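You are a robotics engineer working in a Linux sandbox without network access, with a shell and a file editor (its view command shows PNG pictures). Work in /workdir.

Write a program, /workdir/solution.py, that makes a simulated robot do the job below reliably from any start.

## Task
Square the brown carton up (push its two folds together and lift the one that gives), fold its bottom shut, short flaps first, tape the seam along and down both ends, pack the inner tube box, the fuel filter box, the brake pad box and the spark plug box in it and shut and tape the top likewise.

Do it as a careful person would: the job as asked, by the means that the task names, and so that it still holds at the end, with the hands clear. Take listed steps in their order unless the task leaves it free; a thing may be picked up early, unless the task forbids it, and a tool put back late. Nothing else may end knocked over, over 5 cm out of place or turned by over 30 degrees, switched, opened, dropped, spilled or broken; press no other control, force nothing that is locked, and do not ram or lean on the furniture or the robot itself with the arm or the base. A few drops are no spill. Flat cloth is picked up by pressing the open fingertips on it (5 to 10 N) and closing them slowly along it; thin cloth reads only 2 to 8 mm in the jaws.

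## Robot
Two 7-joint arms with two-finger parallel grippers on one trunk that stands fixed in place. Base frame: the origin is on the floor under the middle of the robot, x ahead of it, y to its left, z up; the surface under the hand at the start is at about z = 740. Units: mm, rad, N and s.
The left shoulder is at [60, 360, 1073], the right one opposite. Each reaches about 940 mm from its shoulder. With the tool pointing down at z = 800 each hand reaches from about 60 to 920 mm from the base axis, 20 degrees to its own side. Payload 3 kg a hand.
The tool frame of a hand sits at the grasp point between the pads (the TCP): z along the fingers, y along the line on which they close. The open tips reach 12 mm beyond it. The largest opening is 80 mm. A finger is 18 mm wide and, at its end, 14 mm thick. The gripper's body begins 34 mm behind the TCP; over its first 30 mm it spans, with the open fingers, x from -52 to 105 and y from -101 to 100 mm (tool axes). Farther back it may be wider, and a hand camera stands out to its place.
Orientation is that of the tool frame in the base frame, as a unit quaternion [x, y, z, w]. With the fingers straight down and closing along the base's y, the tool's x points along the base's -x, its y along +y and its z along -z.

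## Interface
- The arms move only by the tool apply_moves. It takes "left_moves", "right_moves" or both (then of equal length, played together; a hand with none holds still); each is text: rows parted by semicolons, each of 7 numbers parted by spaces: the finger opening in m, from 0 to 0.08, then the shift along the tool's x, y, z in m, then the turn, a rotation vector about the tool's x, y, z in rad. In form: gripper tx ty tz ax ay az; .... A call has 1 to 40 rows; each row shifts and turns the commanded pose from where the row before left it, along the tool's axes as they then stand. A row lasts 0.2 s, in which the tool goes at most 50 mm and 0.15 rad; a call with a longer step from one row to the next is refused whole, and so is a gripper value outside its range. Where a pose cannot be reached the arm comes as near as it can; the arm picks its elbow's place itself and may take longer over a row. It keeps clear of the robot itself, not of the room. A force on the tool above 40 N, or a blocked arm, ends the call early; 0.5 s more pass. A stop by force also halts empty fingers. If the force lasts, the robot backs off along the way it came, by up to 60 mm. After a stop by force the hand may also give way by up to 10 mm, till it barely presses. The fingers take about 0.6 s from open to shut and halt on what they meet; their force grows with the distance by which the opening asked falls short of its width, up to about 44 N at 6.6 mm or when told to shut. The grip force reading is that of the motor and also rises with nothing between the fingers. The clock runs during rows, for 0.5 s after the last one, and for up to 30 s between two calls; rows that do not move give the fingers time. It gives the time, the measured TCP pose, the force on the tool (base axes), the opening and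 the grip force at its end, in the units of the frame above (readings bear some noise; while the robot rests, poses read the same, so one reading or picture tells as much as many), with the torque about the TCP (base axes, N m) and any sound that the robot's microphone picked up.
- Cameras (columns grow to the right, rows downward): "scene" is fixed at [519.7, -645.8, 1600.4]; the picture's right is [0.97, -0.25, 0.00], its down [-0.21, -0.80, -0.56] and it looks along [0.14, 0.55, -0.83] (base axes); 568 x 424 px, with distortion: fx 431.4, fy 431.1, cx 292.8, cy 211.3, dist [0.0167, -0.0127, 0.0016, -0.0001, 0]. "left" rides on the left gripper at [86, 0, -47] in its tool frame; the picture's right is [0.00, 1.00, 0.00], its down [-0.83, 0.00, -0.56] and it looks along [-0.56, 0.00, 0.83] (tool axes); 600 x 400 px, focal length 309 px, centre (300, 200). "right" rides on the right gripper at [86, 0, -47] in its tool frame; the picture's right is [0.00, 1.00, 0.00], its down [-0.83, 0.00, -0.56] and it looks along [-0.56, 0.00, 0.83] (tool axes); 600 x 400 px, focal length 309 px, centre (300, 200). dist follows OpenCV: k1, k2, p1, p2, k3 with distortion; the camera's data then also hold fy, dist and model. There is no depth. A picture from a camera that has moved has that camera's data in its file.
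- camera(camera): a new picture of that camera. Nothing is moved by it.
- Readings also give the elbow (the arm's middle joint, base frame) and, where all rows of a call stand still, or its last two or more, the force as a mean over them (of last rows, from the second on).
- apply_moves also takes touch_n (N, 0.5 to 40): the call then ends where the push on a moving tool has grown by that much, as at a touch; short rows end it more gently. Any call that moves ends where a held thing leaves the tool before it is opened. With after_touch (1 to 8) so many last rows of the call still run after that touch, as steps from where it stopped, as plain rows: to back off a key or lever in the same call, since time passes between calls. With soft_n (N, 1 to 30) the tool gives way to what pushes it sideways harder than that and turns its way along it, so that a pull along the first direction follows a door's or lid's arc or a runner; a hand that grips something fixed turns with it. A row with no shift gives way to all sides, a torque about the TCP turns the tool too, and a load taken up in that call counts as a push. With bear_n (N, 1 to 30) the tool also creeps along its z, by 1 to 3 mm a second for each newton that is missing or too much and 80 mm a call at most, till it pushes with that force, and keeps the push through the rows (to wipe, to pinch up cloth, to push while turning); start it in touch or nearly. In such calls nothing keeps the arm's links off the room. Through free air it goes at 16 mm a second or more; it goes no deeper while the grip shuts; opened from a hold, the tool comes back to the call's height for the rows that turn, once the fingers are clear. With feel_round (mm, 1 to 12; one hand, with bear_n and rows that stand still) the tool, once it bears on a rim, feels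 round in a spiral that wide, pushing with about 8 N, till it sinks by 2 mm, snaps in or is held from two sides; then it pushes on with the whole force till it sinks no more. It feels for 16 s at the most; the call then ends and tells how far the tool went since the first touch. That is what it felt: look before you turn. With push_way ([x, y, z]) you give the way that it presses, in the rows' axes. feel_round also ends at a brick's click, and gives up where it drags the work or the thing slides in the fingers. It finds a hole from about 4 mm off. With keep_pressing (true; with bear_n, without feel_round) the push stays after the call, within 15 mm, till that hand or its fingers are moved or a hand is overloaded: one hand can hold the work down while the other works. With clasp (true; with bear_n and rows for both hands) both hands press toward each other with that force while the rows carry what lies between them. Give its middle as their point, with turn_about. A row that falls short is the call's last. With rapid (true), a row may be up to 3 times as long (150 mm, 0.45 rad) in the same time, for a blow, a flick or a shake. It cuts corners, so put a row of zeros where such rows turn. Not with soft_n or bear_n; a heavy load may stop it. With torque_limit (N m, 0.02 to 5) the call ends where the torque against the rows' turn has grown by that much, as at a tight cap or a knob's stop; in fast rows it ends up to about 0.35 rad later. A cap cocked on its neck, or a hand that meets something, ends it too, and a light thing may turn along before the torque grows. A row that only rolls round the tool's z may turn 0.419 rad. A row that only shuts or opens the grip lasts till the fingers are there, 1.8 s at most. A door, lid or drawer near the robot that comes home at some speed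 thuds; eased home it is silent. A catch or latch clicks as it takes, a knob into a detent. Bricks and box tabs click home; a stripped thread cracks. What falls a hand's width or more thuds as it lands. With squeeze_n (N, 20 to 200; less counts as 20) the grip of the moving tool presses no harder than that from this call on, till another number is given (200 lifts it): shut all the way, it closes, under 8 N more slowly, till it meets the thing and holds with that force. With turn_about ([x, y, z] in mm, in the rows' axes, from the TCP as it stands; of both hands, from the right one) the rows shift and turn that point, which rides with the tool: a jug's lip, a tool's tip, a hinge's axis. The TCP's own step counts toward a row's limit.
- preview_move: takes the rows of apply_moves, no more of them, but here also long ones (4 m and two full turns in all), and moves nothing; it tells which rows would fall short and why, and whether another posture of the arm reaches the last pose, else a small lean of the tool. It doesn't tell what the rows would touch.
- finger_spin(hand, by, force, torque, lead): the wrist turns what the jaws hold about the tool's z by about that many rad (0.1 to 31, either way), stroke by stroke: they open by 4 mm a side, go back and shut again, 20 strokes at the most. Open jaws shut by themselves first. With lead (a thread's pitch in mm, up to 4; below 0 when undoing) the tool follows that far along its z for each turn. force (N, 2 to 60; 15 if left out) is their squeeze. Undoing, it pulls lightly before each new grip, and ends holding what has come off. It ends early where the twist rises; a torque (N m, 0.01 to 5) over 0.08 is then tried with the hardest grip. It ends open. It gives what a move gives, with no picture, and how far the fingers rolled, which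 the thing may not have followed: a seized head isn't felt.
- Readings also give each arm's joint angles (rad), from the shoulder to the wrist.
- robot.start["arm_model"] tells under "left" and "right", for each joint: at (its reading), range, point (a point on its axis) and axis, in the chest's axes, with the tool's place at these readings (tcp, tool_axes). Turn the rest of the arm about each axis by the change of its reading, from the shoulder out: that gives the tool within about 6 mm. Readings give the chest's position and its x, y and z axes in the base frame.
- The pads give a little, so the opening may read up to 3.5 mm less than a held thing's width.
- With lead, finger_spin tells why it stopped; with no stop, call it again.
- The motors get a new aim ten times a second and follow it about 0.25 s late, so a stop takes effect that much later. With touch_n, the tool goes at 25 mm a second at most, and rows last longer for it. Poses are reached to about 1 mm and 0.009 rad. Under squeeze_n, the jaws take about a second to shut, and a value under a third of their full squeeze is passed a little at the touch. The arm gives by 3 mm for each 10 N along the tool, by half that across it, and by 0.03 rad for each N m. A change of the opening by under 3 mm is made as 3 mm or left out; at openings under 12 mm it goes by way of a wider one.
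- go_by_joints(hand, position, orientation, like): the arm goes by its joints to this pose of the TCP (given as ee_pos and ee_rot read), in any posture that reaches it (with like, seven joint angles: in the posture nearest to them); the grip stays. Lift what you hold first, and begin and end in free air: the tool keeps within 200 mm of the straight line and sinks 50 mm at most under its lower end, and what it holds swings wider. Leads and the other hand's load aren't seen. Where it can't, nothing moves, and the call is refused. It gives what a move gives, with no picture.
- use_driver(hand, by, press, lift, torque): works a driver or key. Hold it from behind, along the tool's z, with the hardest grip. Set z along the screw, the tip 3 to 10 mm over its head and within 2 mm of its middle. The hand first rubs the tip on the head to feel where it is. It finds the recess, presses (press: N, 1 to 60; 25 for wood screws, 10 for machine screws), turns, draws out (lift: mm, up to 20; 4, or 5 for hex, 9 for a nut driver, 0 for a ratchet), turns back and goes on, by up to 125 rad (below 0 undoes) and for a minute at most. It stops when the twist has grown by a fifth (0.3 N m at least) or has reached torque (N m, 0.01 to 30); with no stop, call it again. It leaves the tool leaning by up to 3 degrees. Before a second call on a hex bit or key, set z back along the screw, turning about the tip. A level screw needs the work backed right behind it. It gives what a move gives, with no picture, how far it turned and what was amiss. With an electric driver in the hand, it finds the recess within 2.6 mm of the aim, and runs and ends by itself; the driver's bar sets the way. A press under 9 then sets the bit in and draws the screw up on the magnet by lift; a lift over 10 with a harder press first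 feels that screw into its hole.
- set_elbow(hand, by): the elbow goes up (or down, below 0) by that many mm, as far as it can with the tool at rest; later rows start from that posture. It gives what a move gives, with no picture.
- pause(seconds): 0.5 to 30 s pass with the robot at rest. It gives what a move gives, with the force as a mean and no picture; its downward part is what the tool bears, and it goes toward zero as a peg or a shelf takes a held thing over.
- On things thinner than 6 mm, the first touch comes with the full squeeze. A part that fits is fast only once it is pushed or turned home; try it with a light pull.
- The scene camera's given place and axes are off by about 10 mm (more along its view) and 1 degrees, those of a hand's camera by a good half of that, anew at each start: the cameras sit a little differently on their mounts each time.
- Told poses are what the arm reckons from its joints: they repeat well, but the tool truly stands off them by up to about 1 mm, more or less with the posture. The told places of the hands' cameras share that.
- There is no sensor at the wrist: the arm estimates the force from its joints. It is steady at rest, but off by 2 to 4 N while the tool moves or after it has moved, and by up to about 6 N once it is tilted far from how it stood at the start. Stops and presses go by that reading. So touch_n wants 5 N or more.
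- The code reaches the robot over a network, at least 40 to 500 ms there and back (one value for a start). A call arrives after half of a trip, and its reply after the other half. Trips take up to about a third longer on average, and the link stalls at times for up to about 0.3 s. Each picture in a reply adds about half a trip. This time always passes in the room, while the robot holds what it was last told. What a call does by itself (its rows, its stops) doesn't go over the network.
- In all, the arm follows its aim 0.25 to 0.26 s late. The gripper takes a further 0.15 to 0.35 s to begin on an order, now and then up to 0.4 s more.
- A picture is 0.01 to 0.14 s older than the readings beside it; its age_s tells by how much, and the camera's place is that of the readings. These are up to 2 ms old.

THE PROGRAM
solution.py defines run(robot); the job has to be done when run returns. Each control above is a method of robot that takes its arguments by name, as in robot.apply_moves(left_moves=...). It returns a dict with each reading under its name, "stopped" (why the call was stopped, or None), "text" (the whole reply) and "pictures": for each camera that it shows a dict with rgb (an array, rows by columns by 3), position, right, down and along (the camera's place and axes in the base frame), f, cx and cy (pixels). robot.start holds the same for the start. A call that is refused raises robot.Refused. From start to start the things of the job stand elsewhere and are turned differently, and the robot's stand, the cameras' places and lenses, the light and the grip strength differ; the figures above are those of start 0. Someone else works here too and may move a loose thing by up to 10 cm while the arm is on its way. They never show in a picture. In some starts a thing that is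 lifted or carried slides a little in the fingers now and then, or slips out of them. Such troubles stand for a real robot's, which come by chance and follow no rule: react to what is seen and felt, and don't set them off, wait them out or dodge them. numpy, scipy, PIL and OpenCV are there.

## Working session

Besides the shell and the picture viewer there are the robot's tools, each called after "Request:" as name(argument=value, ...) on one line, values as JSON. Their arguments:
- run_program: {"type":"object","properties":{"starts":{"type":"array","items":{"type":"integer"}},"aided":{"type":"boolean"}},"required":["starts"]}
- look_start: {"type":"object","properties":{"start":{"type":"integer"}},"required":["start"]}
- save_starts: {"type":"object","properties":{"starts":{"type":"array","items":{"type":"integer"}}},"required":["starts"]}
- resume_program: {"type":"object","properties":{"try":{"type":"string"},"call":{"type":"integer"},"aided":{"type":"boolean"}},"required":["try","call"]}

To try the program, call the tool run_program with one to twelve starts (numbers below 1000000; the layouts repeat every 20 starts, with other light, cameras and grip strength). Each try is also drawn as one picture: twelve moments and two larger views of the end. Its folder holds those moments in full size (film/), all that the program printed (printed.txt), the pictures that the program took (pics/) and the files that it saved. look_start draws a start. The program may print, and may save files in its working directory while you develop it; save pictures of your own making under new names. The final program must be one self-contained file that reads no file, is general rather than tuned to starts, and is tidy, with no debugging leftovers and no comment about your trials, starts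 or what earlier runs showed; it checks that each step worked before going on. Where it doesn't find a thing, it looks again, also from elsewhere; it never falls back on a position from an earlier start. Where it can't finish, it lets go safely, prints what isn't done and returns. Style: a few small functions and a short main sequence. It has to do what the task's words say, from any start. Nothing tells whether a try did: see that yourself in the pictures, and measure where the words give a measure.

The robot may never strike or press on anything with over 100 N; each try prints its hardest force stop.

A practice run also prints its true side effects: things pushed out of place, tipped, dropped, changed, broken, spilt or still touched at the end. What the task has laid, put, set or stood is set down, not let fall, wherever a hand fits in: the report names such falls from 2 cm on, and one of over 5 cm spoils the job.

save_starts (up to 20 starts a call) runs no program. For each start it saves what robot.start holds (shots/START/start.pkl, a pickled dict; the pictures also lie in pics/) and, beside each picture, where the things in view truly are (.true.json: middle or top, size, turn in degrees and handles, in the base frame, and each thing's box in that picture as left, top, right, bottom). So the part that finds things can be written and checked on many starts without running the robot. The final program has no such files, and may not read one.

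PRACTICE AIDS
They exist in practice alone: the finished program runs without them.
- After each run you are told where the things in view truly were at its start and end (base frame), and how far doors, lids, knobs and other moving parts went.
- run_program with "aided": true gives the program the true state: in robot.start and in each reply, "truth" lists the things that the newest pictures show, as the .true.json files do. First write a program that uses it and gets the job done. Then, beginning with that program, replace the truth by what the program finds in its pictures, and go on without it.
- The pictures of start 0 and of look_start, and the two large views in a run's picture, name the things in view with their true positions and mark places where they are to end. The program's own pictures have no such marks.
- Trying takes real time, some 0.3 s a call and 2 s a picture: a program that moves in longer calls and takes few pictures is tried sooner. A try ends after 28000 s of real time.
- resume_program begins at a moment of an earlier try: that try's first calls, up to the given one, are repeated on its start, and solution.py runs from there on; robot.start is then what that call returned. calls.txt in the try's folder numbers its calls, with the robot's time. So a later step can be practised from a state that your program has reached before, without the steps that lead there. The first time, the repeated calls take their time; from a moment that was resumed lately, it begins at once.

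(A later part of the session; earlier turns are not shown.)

Request:
run_program(starts=[131,122,120,134,135,136], aided=true)

```text
start 131: the program ran to its end; ended at 886 s after 442 calls; force stops 2, the hardest at 40 N; side effects: brake pad box was let fall 2 cm into its place; picture: runs/089_start131/film.png
truly, at the start (base frame, mm): brown carton middle [638.0, -264.0, 742.0], turned -91.0 degrees; inner tube box middle [611.0, -56.0, 762.0], turned -63.0 degrees; brown carton inside top [588.0, -263.0, 818.0], turned -91.0 degrees; fuel filter box middle [752.0, -12.0, 760.0], turned -83.0 degrees; brake pad box middle [481.0, 16.0, 751.0], turned 33.0 degrees; spark plug box middle [504.0, -85.0, 753.0], turned -136.0 degrees; brown carton back bottom flap middle [542.0, -413.0, 751.0], turned to 0.0 degrees (shut 90.0, open 0.0); brown carton back wall middle [636.0, -414.0, 751.0], turned to 178.0 degrees (shut 90.0, open 0.0); brown carton left bottom flap middle [548.0, -233.0, 748.0], turned to 0.0 degrees (shut 90.0, open 0.0); brown carton front bottom flap middle [544.0, -263.0, 742.0], turned to 0.0 degrees (shut 90.0, open 0.0); brown carton left wall middle [638.0, -234.0, 748.0], turned to 2.0 degrees (shut 90.0, open 0.0); blue tape gun middle [658.0, -611.0, 769.0], turned 22.0 degrees; brown carton back top flap middle [730.0, -415.0, 751.0], turned to 0.0 degrees (shut 90.0, open 0.0); brown carton left top flap middle [728.0, -235.0, 748.0], turned to 0.0 degrees (shut 90.0, open 0.0)
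truly, at the end (base frame, mm): brown carton middle [508.0, -116.0, 797.0], turned 21.0 degrees; brown carton front top flap middle [518.0, -141.0, 881.0], turned to 43.7 degrees (shut 90.0, open 0.0); brown carton back top flap middle [560.0, -232.0, 881.0], turned to 43.8 degrees (shut 90.0, open 0.0); brown carton left top flap middle [474.0, -210.0, 850.0], turned to 88.5 degrees (shut 90.0, open 0.0); brown carton right top flap middle [603.0, -163.0, 850.0], turned to 88.5 degrees (shut 90.0, open 0.0); brown carton back wall middle [569.0, -257.0, 797.0], turned to 92.5 degrees (shut 90.0, open 0.0); blue tape gun middle [626.0, -305.0, 789.0], turned 33.0 degrees; brown carton left wall middle [439.0, -225.0, 797.0], turned to 87.5 degrees (shut 90.0, open 0.0); brown carton right wall middle [639.0, -148.0, 797.0], turned to 87.5 degrees (shut 90.0, open 0.0)
truly, parts that move: brown carton back bottom flap turns from 90 (shut) to 0 (open) degrees: 0 at the start, -56.5 to 90.3 on the way, 90 at the end; brown carton back wall turns from 90 (shut) to 0 (open) degrees: 178 at the start, 66.6 to 178 on the way, 92.5 at the end; brown carton left bottom flap turns from 90 (shut) to 0 (open) degrees: 0 at the start, 0 to 90 on the way, 89.7 at the end; brown carton front bottom flap turns from 90 (shut) to 0 (open) degrees: 0 at the start, -55 to 90.3 on the way, 90 at the end; brown carton left wall turns from 90 (shut) to 0 (open) degrees: 2 at the start, 2 to 113.4 on the way, 87.5 at the end; brown carton back top flap turns from 90 (shut) to 0 (open) degrees: 0 at the start, -85.5 to 90.3 on the way, 43.8 at the end; brown carton left top flap turns from 90 (shut) to 0 (open) degrees: 0 at the start, 0 to 90 on the way, 88.5 at the end; brown carton front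 top flap turns from 90 (shut) to 0 (open) degrees: 0 at the start, -86.9 to 90.3 on the way, 43.7 at the end
   #261 refused go_by_joints: it found no way there; nothing moved
   #275 t=551 stopped in row 8 (left hand): the force on the tool changed by as much as was asked; the commanded pose now lies on the row's line, as far along as the tool
   #333 t=662 heard: thud / stopped in row 16 (right hand): the held thing left the tool; the commanded pose is now the measured one
Shutting the top: stopped in row 16 (right hand): the held thing left the tool; the commanded pose is now the measured one.
The tape gun: the left arm does not reach.
The tape gun: the left arm does not reach.
The tape gun: the left arm does not reach.
The tape gun: the left arm does not reach.
The tape gun: the left arm does not reach.
The tape gun: the left arm does not reach.
Not done: cannot put the tape gun back.
end t=886 btf=44 ftf=44 ltf=88 lw=88 rtf=88

start 122: the program ran to its end; ended at 792 s after 366 calls; force stops 0; side effects: inner tube box was let fall 2 cm into its place; picture: runs/089_start122/film.png
truly, at the start (base frame, mm): brown carton middle [527.0, -66.0, 742.0], turned -93.0 degrees; inner tube box middle [639.0, 152.0, 762.0], turned 21.0 degrees; brown carton inside top [478.0, -63.0, 818.0], turned -93.0 degrees; fuel filter box middle [365.0, 144.0, 760.0], turned 107.0 degrees; brake pad box middle [503.0, 235.0, 751.0], turned 24.0 degrees; spark plug box middle [467.0, 138.0, 753.0], turned -35.0 degrees; brown carton back wall middle [518.0, -216.0, 751.0], turned to 178.0 degrees (shut 90.0, open 0.0); brown carton back bottom flap middle [424.0, -210.0, 751.0], turned to 0.0 degrees (shut 90.0, open 0.0); brown carton back top flap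 middle [612.0, -221.0, 751.0], turned to 0.0 degrees (shut 90.0, open 0.0); brown carton front bottom flap middle [433.0, -60.0, 742.0], turned to 0.0 degrees (shut 90.0, open 0.0); brown carton left wall middle [529.0, -36.0, 748.0], turned to 2.0 degrees (shut 90.0, open 0.0); brown carton front top flap middle [621.0, -72.0, 742.0], turned to 0.0 degrees (shut 90.0, open 0.0); brown carton left bottom flap middle [439.0, -30.0, 748.0], turned to 0.0 degrees (shut 90.0, open 0.0); blue tape gun middle [554.0, -452.0, 769.0], turned 0.0 degrees; brown carton left top flap middle [619.0, -41.0, 748.0], turned to 0.0 degrees (shut 90.0, open 0.0); leaflet middle [869.0, -82.0, 873.0], turned -101.0 degrees
truly, at the end (base frame, mm): brown carton middle [502.0, -135.0, 797.0], turned 29.0 degrees; blue tape gun middle [556.0, -451.0, 769.0], turned 0.0 degrees; brown carton front top flap middle [520.0, -168.0, 853.0], turned to 90.3 degrees (shut 90.0, open 0.0); brown carton back top flap middle [563.0, -232.0, 853.0], turned to 90.3 degrees (shut 90.0, open 0.0); brown carton back wall middle [582.0, -266.0, 797.0], turned to 92.4 degrees (shut 90.0, open 0.0); brown carton right top flap middle [602.0, -168.0, 849.0], turned to 90.0 degrees (shut 90.0, open 0.0); brown carton left top flap middle [481.0, -232.0, 849.0], turned to 90.0 degrees (shut 90.0, open 0.0); brown carton right wall middle [635.0, -148.0, 797.0], turned to 87.6 degrees (shut 90.0, open 0.0); brown carton left wall middle [448.0, -252.0, 797.0], turned to 87.6 degrees (shut 90.0, open 0.0); brown carton front bottom flap middle [520.0, -168.0, 742.0], turned to 90.0 degrees (shut 90.0, open 0.0)
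truly, parts that move: brown carton back wall turns from 90 (shut) to 0 (open) degrees: 178 at the start, 74.4 to 178 on the way, 92.4 at the end; brown carton back bottom flap turns from 90 (shut) to 0 (open) degrees: 0 at the start, -54.9 to 90.2 on the way, 90 at the end; brown carton back top flap turns from 90 (shut) to 0 (open) degrees: 0 at the start, -86.1 to 90.3 on the way, 90.3 at the end; brown carton front bottom flap turns from 90 (shut) to 0 (open) degrees: 0 at the start, -55.1 to 90.3 on the way, 90 at the end; brown carton left wall turns from 90 (shut) to 0 (open) degrees: 2 at the start, 2 to 105.6 on the way, 87.6 at the end; brown carton front top flap turns from 90 (shut) to 0 (open) degrees: 0 at the start, -85.5 to 90.4 on the way, 90.3 at the end; brown carton left bottom flap turns from 90 (shut) to 0 (open) degrees: 0 at the start, 0 to 90 on the way, 89.7 at the end; brown carton left top flap turns from 90 (shut) to 0 (open) degrees: 0 at the start, 0 to 90 on the way, 90 at the end
  #58 t=132 see carton False 0.08 was [ 551.2 -210.    -0.3] is [ 551.2 -210.    -0.3   28.1] true None 
Shutting the bottom: the flaps are not shut.
== bring_gun_home False done at call 112 t=242
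  #120 t=257 see carton False 0.27 was [ 517.3 -160.6   38.3] is [ 517.3 -160.6   38.3    3.4   58.   -52.    45. ] true None 
  #120 t=257 see carton False 0.21 was [ 517.3 -160.6   38.3] is [ 517.3 -160.6   38.3    3.4   85.    80.    80. ] true None 
== bring_gun_home False done at call 169 t=368
   #249 t=542 stopped in row 3 (left hand): the force on the tool changed by as much as was asked; the commanded pose now lies on the row's line, as far along as the tool
Trying again: the fuel filter box is not in the fingers.
   #273 t=594 stopped in row 8 (left hand): the force on the tool changed by as much as was asked; the commanded pose now lies on the row's line, as far along as the tool
end t=792 bbf=90 btf=90 fbf=90 ftf=90 ltf=90 lw=88 rtf=90

start 120: the program ran to its end; ended at 768 s after 390 calls; force stops 0; side effects: none; picture: runs/089_start120/film.png
truly, at the start (base frame, mm): brown carton middle [620.0, -205.0, 742.0], turned -90.0 degrees; inner tube box middle [756.0, -29.0, 762.0], turned 101.0 degrees; brown carton inside top [570.0, -205.0, 818.0], turned -90.0 degrees; fuel filter box middle [791.0, 84.0, 760.0], turned -20.0 degrees; brake pad box middle [574.0, 94.0, 751.0], turned 46.0 degrees; spark plug box middle [586.0, -43.0, 753.0], turned 57.0 degrees; brown carton back bottom flap middle [526.0, -355.0, 751.0], turned to 0.0 degrees (shut 90.0, open 0.0); brown carton back wall middle [620.0, -355.0, 751.0], turned to 178.0 degrees (shut 90.0, open 0.0); brown carton right bottom flap middle [530.0, -385.0, 744.0], turned to -0.0 degrees (shut 90.0, open 0.0); brown carton front bottom flap middle [526.0, -205.0, 742.0], turned to 0.0 degrees (shut 90.0, open 0.0); brown carton right wall middle [620.0, -385.0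, 744.0], turned to 2.0 degrees (shut 90.0, open 0.0); brown carton left bottom flap middle [530.0, -175.0, 748.0], turned to 0.0 degrees (shut 90.0, open 0.0); brown carton left wall middle [620.0, -175.0, 748.0], turned to 2.0 degrees (shut 90.0, open 0.0); brown carton back top flap middle [714.0, -355.0, 751.0], turned to 0.0 degrees (shut 90.0, open 0.0); brown carton front top flap middle [714.0, -205.0, 742.0], turned to 0.0 degrees (shut 90.0, open 0.0); brown carton left top flap middle [710.0, -175.0, 748.0], turned to 0.0 degrees (shut 90.0, open 0.0)
truly, at the end (base frame, mm): brown carton middle [506.0, -139.0, 797.0], turned 29.0 degrees; brown carton back top flap middle [567.0, -237.0, 853.0], turned to 90.3 degrees (shut 90.0, open 0.0); brown carton front top flap middle [525.0, -172.0, 853.0], turned to 90.3 degrees (shut 90.0, open 0.0); brown carton back wall middle [585.0, -271.0, 797.0], turned to 92.5 degrees (shut 90.0, open 0.0); blue tape gun middle [645.0, -585.0, 769.0], turned 10.0 degrees; brown carton right top flap middle [607.0, -173.0, 849.0], turned to 90.0 degrees (shut 90.0, open 0.0); brown carton left top flap middle [485.0, -236.0, 849.0], turned to 90.0 degrees (shut 90.0, open 0.0); brown carton right wall middle [640.0, -154.0, 797.0], turned to 87.5 degrees (shut 90.0, open 0.0); brown carton left wall middle [452.0, -256.0, 797.0], turned to 87.5 degrees (shut 90.0, open 0.0); brown carton front bottom flap middle [525.0, -172.0, 742.0], turned to 90.0 degrees (shut 90.0, open 0.0); leaflet middle [989.0, -280.0, 873.0], turned -90.0 degrees
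truly, parts that move: brown carton back bottom flap turns from 90 (shut) to 0 (open) degrees: 0 at the start, -56.1 to 90.3 on the way, 90 at the end; brown carton back wall turns from 90 (shut) to 0 (open) degrees: 178 at the start, 57.6 to 178 on the way, 92.5 at the end; brown carton right bottom flap turns from 90 (shut) to 0 (open) degrees: -0 at the start, -0 to 91.2 on the way, 89.7 at the end; brown carton front bottom flap turns from 90 (shut) to 0 (open) degrees: 0 at the start, -55.2 to 90.3 on the way, 90 at the end; brown carton right wall turns from 90 (shut) to 0 (open) degrees: 2 at the start, 2 to 122.4 on the way, 87.5 at the end; brown carton left bottom flap turns from 90 (shut) to 0 (open) degrees: 0 at the start, 0 to 90.8 on the way, 89.7 at the end; brown carton left wall turns from 90 (shut) to 0 (open) degrees: 2 at the start, 2 to 122.4 on the way, 87.5 at the end; brown carton back top flap turns from 90 (shut) to 0 (open) degrees: 0 at the start, -86.4 to 90.3 on the way, 90.3 at the end
  #53 t=119 see carton False 0.10 was [ 552.1 -210.2    1.5] is [ 552.1 -210.2    1.5   24.8] true None 
   #98 t=205 stopped in row 6 (right hand): the held thing left the tool; the commanded pose is now the measured one
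Shutting the bottom: stopped in row 6 (right hand): the held thing left the tool; the commanded pose is now the measured one.
== bring_gun_home False done at call 121 t=242
== bring_gun_home False done at call 176 t=351
   #259 t=520 stopped in row 8 (left hand): the force on the tool changed by as much as was asked; the commanded pose now lies on the row's line, as far along as the tool
   #280 t=557 stopped in row 4 (left hand): the held thing left the tool; the commanded pose is now the measured one
The spark plug box: stopped in row 4 (left hand): the held thing left the tool; the commanded pose is now the measured one.
Trying again: the spark plug box is not in the carton.
end t=768 btf=90 fbf=90 ftf=90 ltf=90 lw=88 rtf=90

start 134: the program ran to its end; ended at 789 s after 388 calls; force stops 0; side effects: none; picture: runs/089_start134/film.png
truly, at the start (base frame, mm): brown carton middle [645.0, -213.0, 742.0], turned -78.0 degrees; inner tube box middle [742.0, -41.0, 762.0], turned -15.0 degrees; brown carton inside top [597.0, -223.0, 818.0], turned -78.0 degrees; fuel filter box middle [592.0, 31.0, 760.0], turned 165.0 degrees; brake pad box middle [691.0, 73.0, 751.0], turned -71.0 degrees; spark plug box middle [567.0, -56.0, 753.0], turned -166.0 degrees; brown carton back bottom flap middle [585.0, -379.0, 751.0], turned to 0.0 degrees (shut 90.0, open 0.0); brown carton front bottom flap middle [553.0, -232.0, 742.0], turned to 0.0 degrees (shut 90.0, open 0.0); brown carton left bottom flap middle [551.0, -202.0, 748.0], turned to 0.0 degrees (shut 90.0, open 0.0); brown carton right bottom flap middle [595.0, -408.0, 744.0], turned to -0.0 degrees (shut 90.0, open 0.0); brown carton back wall middle [676.0, -359.0, 751.0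], turned to 178.0 degrees (shut 90.0, open 0.0); brown carton left wall middle [639.0, -183.0, 748.0], turned to 2.0 degrees (shut 90.0, open 0.0); brown carton right wall middle [683.0, -389.0, 744.0], turned to 2.0 degrees (shut 90.0, open 0.0); brown carton back top flap middle [768.0, -340.0, 751.0], turned to 0.0 degrees (shut 90.0, open 0.0); brown carton left top flap middle [727.0, -165.0, 748.0], turned to 0.0 degrees (shut 90.0, open 0.0); brown carton front top flap middle [737.0, -193.0, 742.0], turned to 0.0 degrees (shut 90.0, open 0.0)
truly, at the end (base frame, mm): brown carton middle [541.0, -109.0, 797.0], turned 26.0 degrees; brown carton back top flap middle [597.0, -210.0, 853.0], turned to 90.3 degrees (shut 90.0, open 0.0); brown carton front top flap middle [557.0, -144.0, 853.0], turned to 90.3 degrees (shut 90.0, open 0.0); brown carton back wall middle [614.0, -244.0, 797.0], turned to 92.6 degrees (shut 90.0, open 0.0); brown carton left top flap middle [515.0, -206.0, 849.0], turned to 90.0 degrees (shut 90.0, open 0.0); brown carton right top flap middle [640.0, -148.0, 849.0], turned to 90.0 degrees (shut 90.0, open 0.0); brown carton left wall middle [481.0, -224.0, 797.0], turned to 87.4 degrees (shut 90.0, open 0.0); brown carton right wall middle [673.0, -130.0, 797.0], turned to 87.4 degrees (shut 90.0, open 0.0); blue tape gun middle [760.0, -627.0, 769.0], turned 28.0 degrees; leaflet middle [998.0, -197.0, 873.0], turned -88.0 degrees
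truly, parts that move: brown carton back bottom flap turns from 90 (shut) to 0 (open) degrees: 0 at the start, -55.3 to 90.3 on the way, 90 at the end; brown carton front bottom flap turns from 90 (shut) to 0 (open) degrees: 0 at the start, -54.6 to 90.3 on the way, 90 at the end; brown carton left bottom flap turns from 90 (shut) to 0 (open) degrees: 0 at the start, 0 to 90 on the way, 89.7 at the end; brown carton right bottom flap turns from 90 (shut) to 0 (open) degrees: -0 at the start, -0 to 90 on the way, 89.7 at the end; brown carton back wall turns from 90 (shut) to 0 (open) degrees: 178 at the start, 65.6 to 178 on the way, 92.6 at the end; brown carton left wall turns from 90 (shut) to 0 (open) degrees: 2 at the start, 2 to 114.4 on the way, 87.4 at the end; brown carton right wall turns from 90 (shut) to 0 (open) degrees: 2 at the start, 2 to 114.4 on the way, 87.4 at the end; brown carton back top flap turns from 90 (shut) to 0 (open) degrees: 0 at the start, -83.4 to 90.3 on the way, 90.3 at the end
== shove spark plug box False [0. 0. 0.]
   #124 refused go_by_joints: it found no way there; nothing moved
== bring_gun_home False done at call 154 t=320
Trying again: the inner tube box is not in the fingers.
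Trying again: the inner tube box is not in the fingers.
   #252 t=523 stopped in row 8 (left hand): the force on the tool changed by as much as was asked; the commanded pose now lies on the row's line, as far along as the tool
   #261 t=539 heard: thud / stopped in row 10 (left hand): the held thing left the tool; the commanded pose is now the measured one
The brake pad box: stopped in row 10 (left hand): the held thing left the tool; the commanded pose is now the measured one.
   #263 t=549 stopped in row 23 (left hand): the force on the tool changed by as much as was asked; the commanded pose now lies on the row's line, as far along as the too
Trying again: the brake pad box is not in the carton.
end t=789 btf=90 ftf=90 ltf=90 lw=87 rtf=90

start 135: the program ran to its end; ended at 615 s after 309 calls; force stops 0; side effects: none; picture: runs/089_start135/film.png
truly, at the start (base frame, mm): brown carton middle [489.0, -167.0, 742.0], turned -92.0 degrees; inner tube box middle [646.0, 38.0, 762.0], turned -24.0 degrees; brown carton inside top [439.0, -165.0, 818.0], turned -92.0 degrees; fuel filter box middle [334.0, -54.0, 760.0], turned -93.0 degrees; brake pad box middle [456.0, 28.0, 751.0], turned 3.0 degrees; spark plug box middle [322.0, 76.0, 753.0], turned -84.0 degrees; brown carton back wall middle [483.0, -317.0, 751.0], turned to 178.0 degrees (shut 90.0, open 0.0); brown carton back bottom flap middle [389.0, -313.0, 751.0], turned to 0.0 degrees (shut 90.0, open 0.0); brown carton right wall middle [481.0, -347.0, 744.0], turned to 2.0 degrees (shut 90.0, open 0.0); brown carton right bottom flap middle [392.0, -343.0, 744.0], turned to -0.0 degrees (shut 90.0, open 0.0); brown carton back top flap middle [576.0, -321.0, 751.0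], turned to 0.0 degrees (shut 90.0, open 0.0); brown carton front bottom flap middle [395.0, -163.0, 742.0], turned to 0.0 degrees (shut 90.0, open 0.0); brown carton right top flap middle [571.0, -350.0, 744.0], turned to -0.0 degrees (shut 90.0, open 0.0); brown carton left wall middle [490.0, -137.0, 748.0], turned to 2.0 degrees (shut 90.0, open 0.0); brown carton left bottom flap middle [400.0, -133.0, 748.0], turned to 0.0 degrees (shut 90.0, open 0.0); brown carton front top flap middle [583.0, -171.0, 742.0], turned to 0.0 degrees (shut 90.0, open 0.0)
truly, at the end (base frame, mm): brown carton middle [479.0, -147.0, 797.0], turned 29.0 degrees; brown carton front top flap middle [498.0, -180.0, 853.0], turned to 90.3 degrees (shut 90.0, open 0.0); brown carton back top flap middle [542.0, -244.0, 853.0], turned to 90.3 degrees (shut 90.0, open 0.0); blue tape gun middle [490.0, -555.0, 769.0], turned 24.0 degrees; brown carton back wall middle [560.0, -278.0, 797.0], turned to 92.5 degrees (shut 90.0, open 0.0); brown carton right top flap middle [580.0, -180.0, 849.0], turned to 90.0 degrees (shut 90.0, open 0.0); brown carton left top flap middle [459.0, -245.0, 849.0], turned to 90.0 degrees (shut 90.0, open 0.0); brown carton right wall middle [613.0, -160.0, 797.0], turned to 87.5 degrees (shut 90.0, open 0.0); leaflet middle [841.0, -294.0, 873.0], turned -94.0 degrees; brown carton left wall middle [427.0, -265.0, 797.0], turned to 87.5 degrees (shut 90.0, open 0.0)
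truly, parts that move: brown carton back wall turns from 90 (shut) to 0 (open) degrees: 178 at the start, 46.8 to 178 on the way, 92.5 at the end; brown carton back bottom flap turns from 90 (shut) to 0 (open) degrees: 0 at the start, -54.9 to 90 on the way, 90 at the end; brown carton right wall turns from 90 (shut) to 0 (open) degrees: 2 at the start, 2 to 133.2 on the way, 87.5 at the end; brown carton right bottom flap turns from 90 (shut) to 0 (open) degrees: -0 at the start, -0 to 89.8 on the way, 89.7 at the end; brown carton back top flap turns from 90 (shut) to 0 (open) degrees: 0 at the start, -85.4 to 90.3 on the way, 90.3 at the end; brown carton front bottom flap turns from 90 (shut) to 0 (open) degrees: 0 at the start, -55.1 to 90.1 on the way, 90 at the end; brown carton right top flap turns from 90 (shut) to 0 (open) degrees: -0 at the start, -0 to 90 on the way, 90 at the end; brown carton left wall turns from 90 (shut) to 0 (open) degrees: 2 at the start, 2 to 133.2 on the way, 87.5 at the end
  #50 t=104 see carton False 0.11 was [ 532.4 -221.2    0. ] is [ 532.4 -221.2    0.    23.8] true None 
== bring_gun_home False done at call 123 t=246
   #218 t=441 stopped in row 8 (left hand): the force on the tool changed by as much as was asked; the commanded pose now lies on the row's line, as far along as the tool
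end t=615 btf=90 ftf=90 ltf=90 lw=88 rtf=90

start 136: the program ran to its end; ended at 698 s after 338 calls; force stops 0; side effects: none; picture: runs/089_start136/film.png
truly, at the start (base frame, mm): brown carton middle [617.0, -190.0, 742.0], turned -85.0 degrees; inner tube box middle [651.0, 14.0, 762.0], turned -57.0 degrees; brown carton inside top [568.0, -194.0, 818.0], turned -85.0 degrees; fuel filter box middle [792.0, 56.0, 760.0], turned -23.0 degrees; brake pad box middle [494.0, 59.0, 751.0], turned 91.0 degrees; spark plug box middle [462.0, -93.0, 753.0], turned -87.0 degrees; brown carton back bottom flap middle [536.0, -347.0, 751.0], turned to 0.0 degrees (shut 90.0, open 0.0); brown carton back wall middle [630.0, -340.0, 751.0], turned to 178.0 degrees (shut 90.0, open 0.0); brown carton front bottom flap middle [524.0, -198.0, 742.0], turned to 0.0 degrees (shut 90.0, open 0.0); brown carton left bottom flap middle [525.0, -168.0, 748.0], turned to 0.0 degrees (shut 90.0, open 0.0); brown carton left wall middle [615.0, -160.0, 748.0], turned to 2.0 degrees (shut 90.0, open 0.0); brown carton back top flap middle [723.0, -332.0, 751.0], turned to 0.0 degrees (shut 90.0, open 0.0); brown carton front top flap middle [711.0, -182.0, 742.0], turned to 0.0 degrees (shut 90.0, open 0.0); brown carton left top flap middle [705.0, -153.0, 748.0], turned to 0.0 degrees (shut 90.0, open 0.0); blue tape gun middle [661.0, -597.0, 769.0], turned 5.0 degrees
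truly, at the end (base frame, mm): brown carton middle [507.0, -128.0, 797.0], turned 28.0 degrees; brown carton front top flap middle [525.0, -162.0, 853.0], turned to 90.3 degrees (shut 90.0, open 0.0); brown carton back top flap middle [567.0, -227.0, 853.0], turned to 90.3 degrees (shut 90.0, open 0.0); brown carton back wall middle [584.0, -261.0, 797.0], turned to 92.6 degrees (shut 90.0, open 0.0); brown carton right top flap middle [607.0, -164.0, 849.0], turned to 90.0 degrees (shut 90.0, open 0.0); blue tape gun middle [662.0, -598.0, 769.0], turned 4.0 degrees; brown carton left top flap middle [484.0, -225.0, 849.0], turned to 90.0 degrees (shut 90.0, open 0.0); brown carton right wall middle [640.0, -145.0, 797.0], turned to 87.4 degrees (shut 90.0, open 0.0); brown carton left wall middle [451.0, -244.0, 797.0], turned to 87.4 degrees (shut 90.0, open 0.0); leaflet middle [959.0, -230.0, 873.0], turned -92.0 degrees
truly, parts that move: brown carton back bottom flap turns from 90 (shut) to 0 (open) degrees: 0 at the start, -56.2 to 90.3 on the way, 90 at the end; brown carton back wall turns from 90 (shut) to 0 (open) degrees: 178 at the start, 57.8 to 178 on the way, 92.6 at the end; brown carton front bottom flap turns from 90 (shut) to 0 (open) degrees: 0 at the start, -54.8 to 90.3 on the way, 90 at the end; brown carton left bottom flap turns from 90 (shut) to 0 (open) degrees: 0 at the start, 0 to 90.3 on the way, 89.7 at the end; brown carton left wall turns from 90 (shut) to 0 (open) degrees: 2 at the start, 2 to 122.2 on the way, 87.4 at the end; brown carton back top flap turns from 90 (shut) to 0 (open) degrees: 0 at the start, -87 to 90.3 on the way, 90.3 at the end; brown carton front top flap turns from 90 (shut) to 0 (open) degrees: 0 at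 the start, -87.2 to 90.3 on the way, 90.3 at the end; brown carton left top flap turns from 90 (shut) to 0 (open) degrees: 0 at the start, 0 to 91.2 on the way, 90 at the end
== shove spark plug box False [0. 0. 0.]
  #73 t=161 see carton False 0.16 was [ 552.3 -211.5    0.2] is [ 552.3 -211.5    0.2   24.6] true None 
== bring_gun_home False done at call 146 t=308
   #243 t=510 stopped in row 8 (left hand): the force on the tool changed by as much as was asked; the commanded pose now lies on the row's line, as far along as the tool
end t=698 btf=90 ftf=90 ltf=90 lw=87 rtf=90
```

```bash
cd /workdir && ls && wc -l src/*.py && ls runs | tail -20
```

```text
__pycache__
build.sh
dev
last.sh
mont.py
old
pics
runs
shots
solution.py
src
start0
v
  341 src/a_core.py
  105 src/b_things.py
  166 src/c_poses.py
  212 src/d_vision.py
  199 src/e_table.py
  157 src/f_carton.py
  131 src/g_take.py
  102 src/h_tape.py
   77 src/i_pack.py
   54 src/j_main.py
 1544 total
083_start12
083_start17
083_start38
083_start4
084_start4
085_start100
085_start102
085_start111
085_start114
085_start115
085_start4
086_start102
087_start102
088_start111
089_start120
089_start122
089_start131
089_start134
089_start135
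089_start136
```

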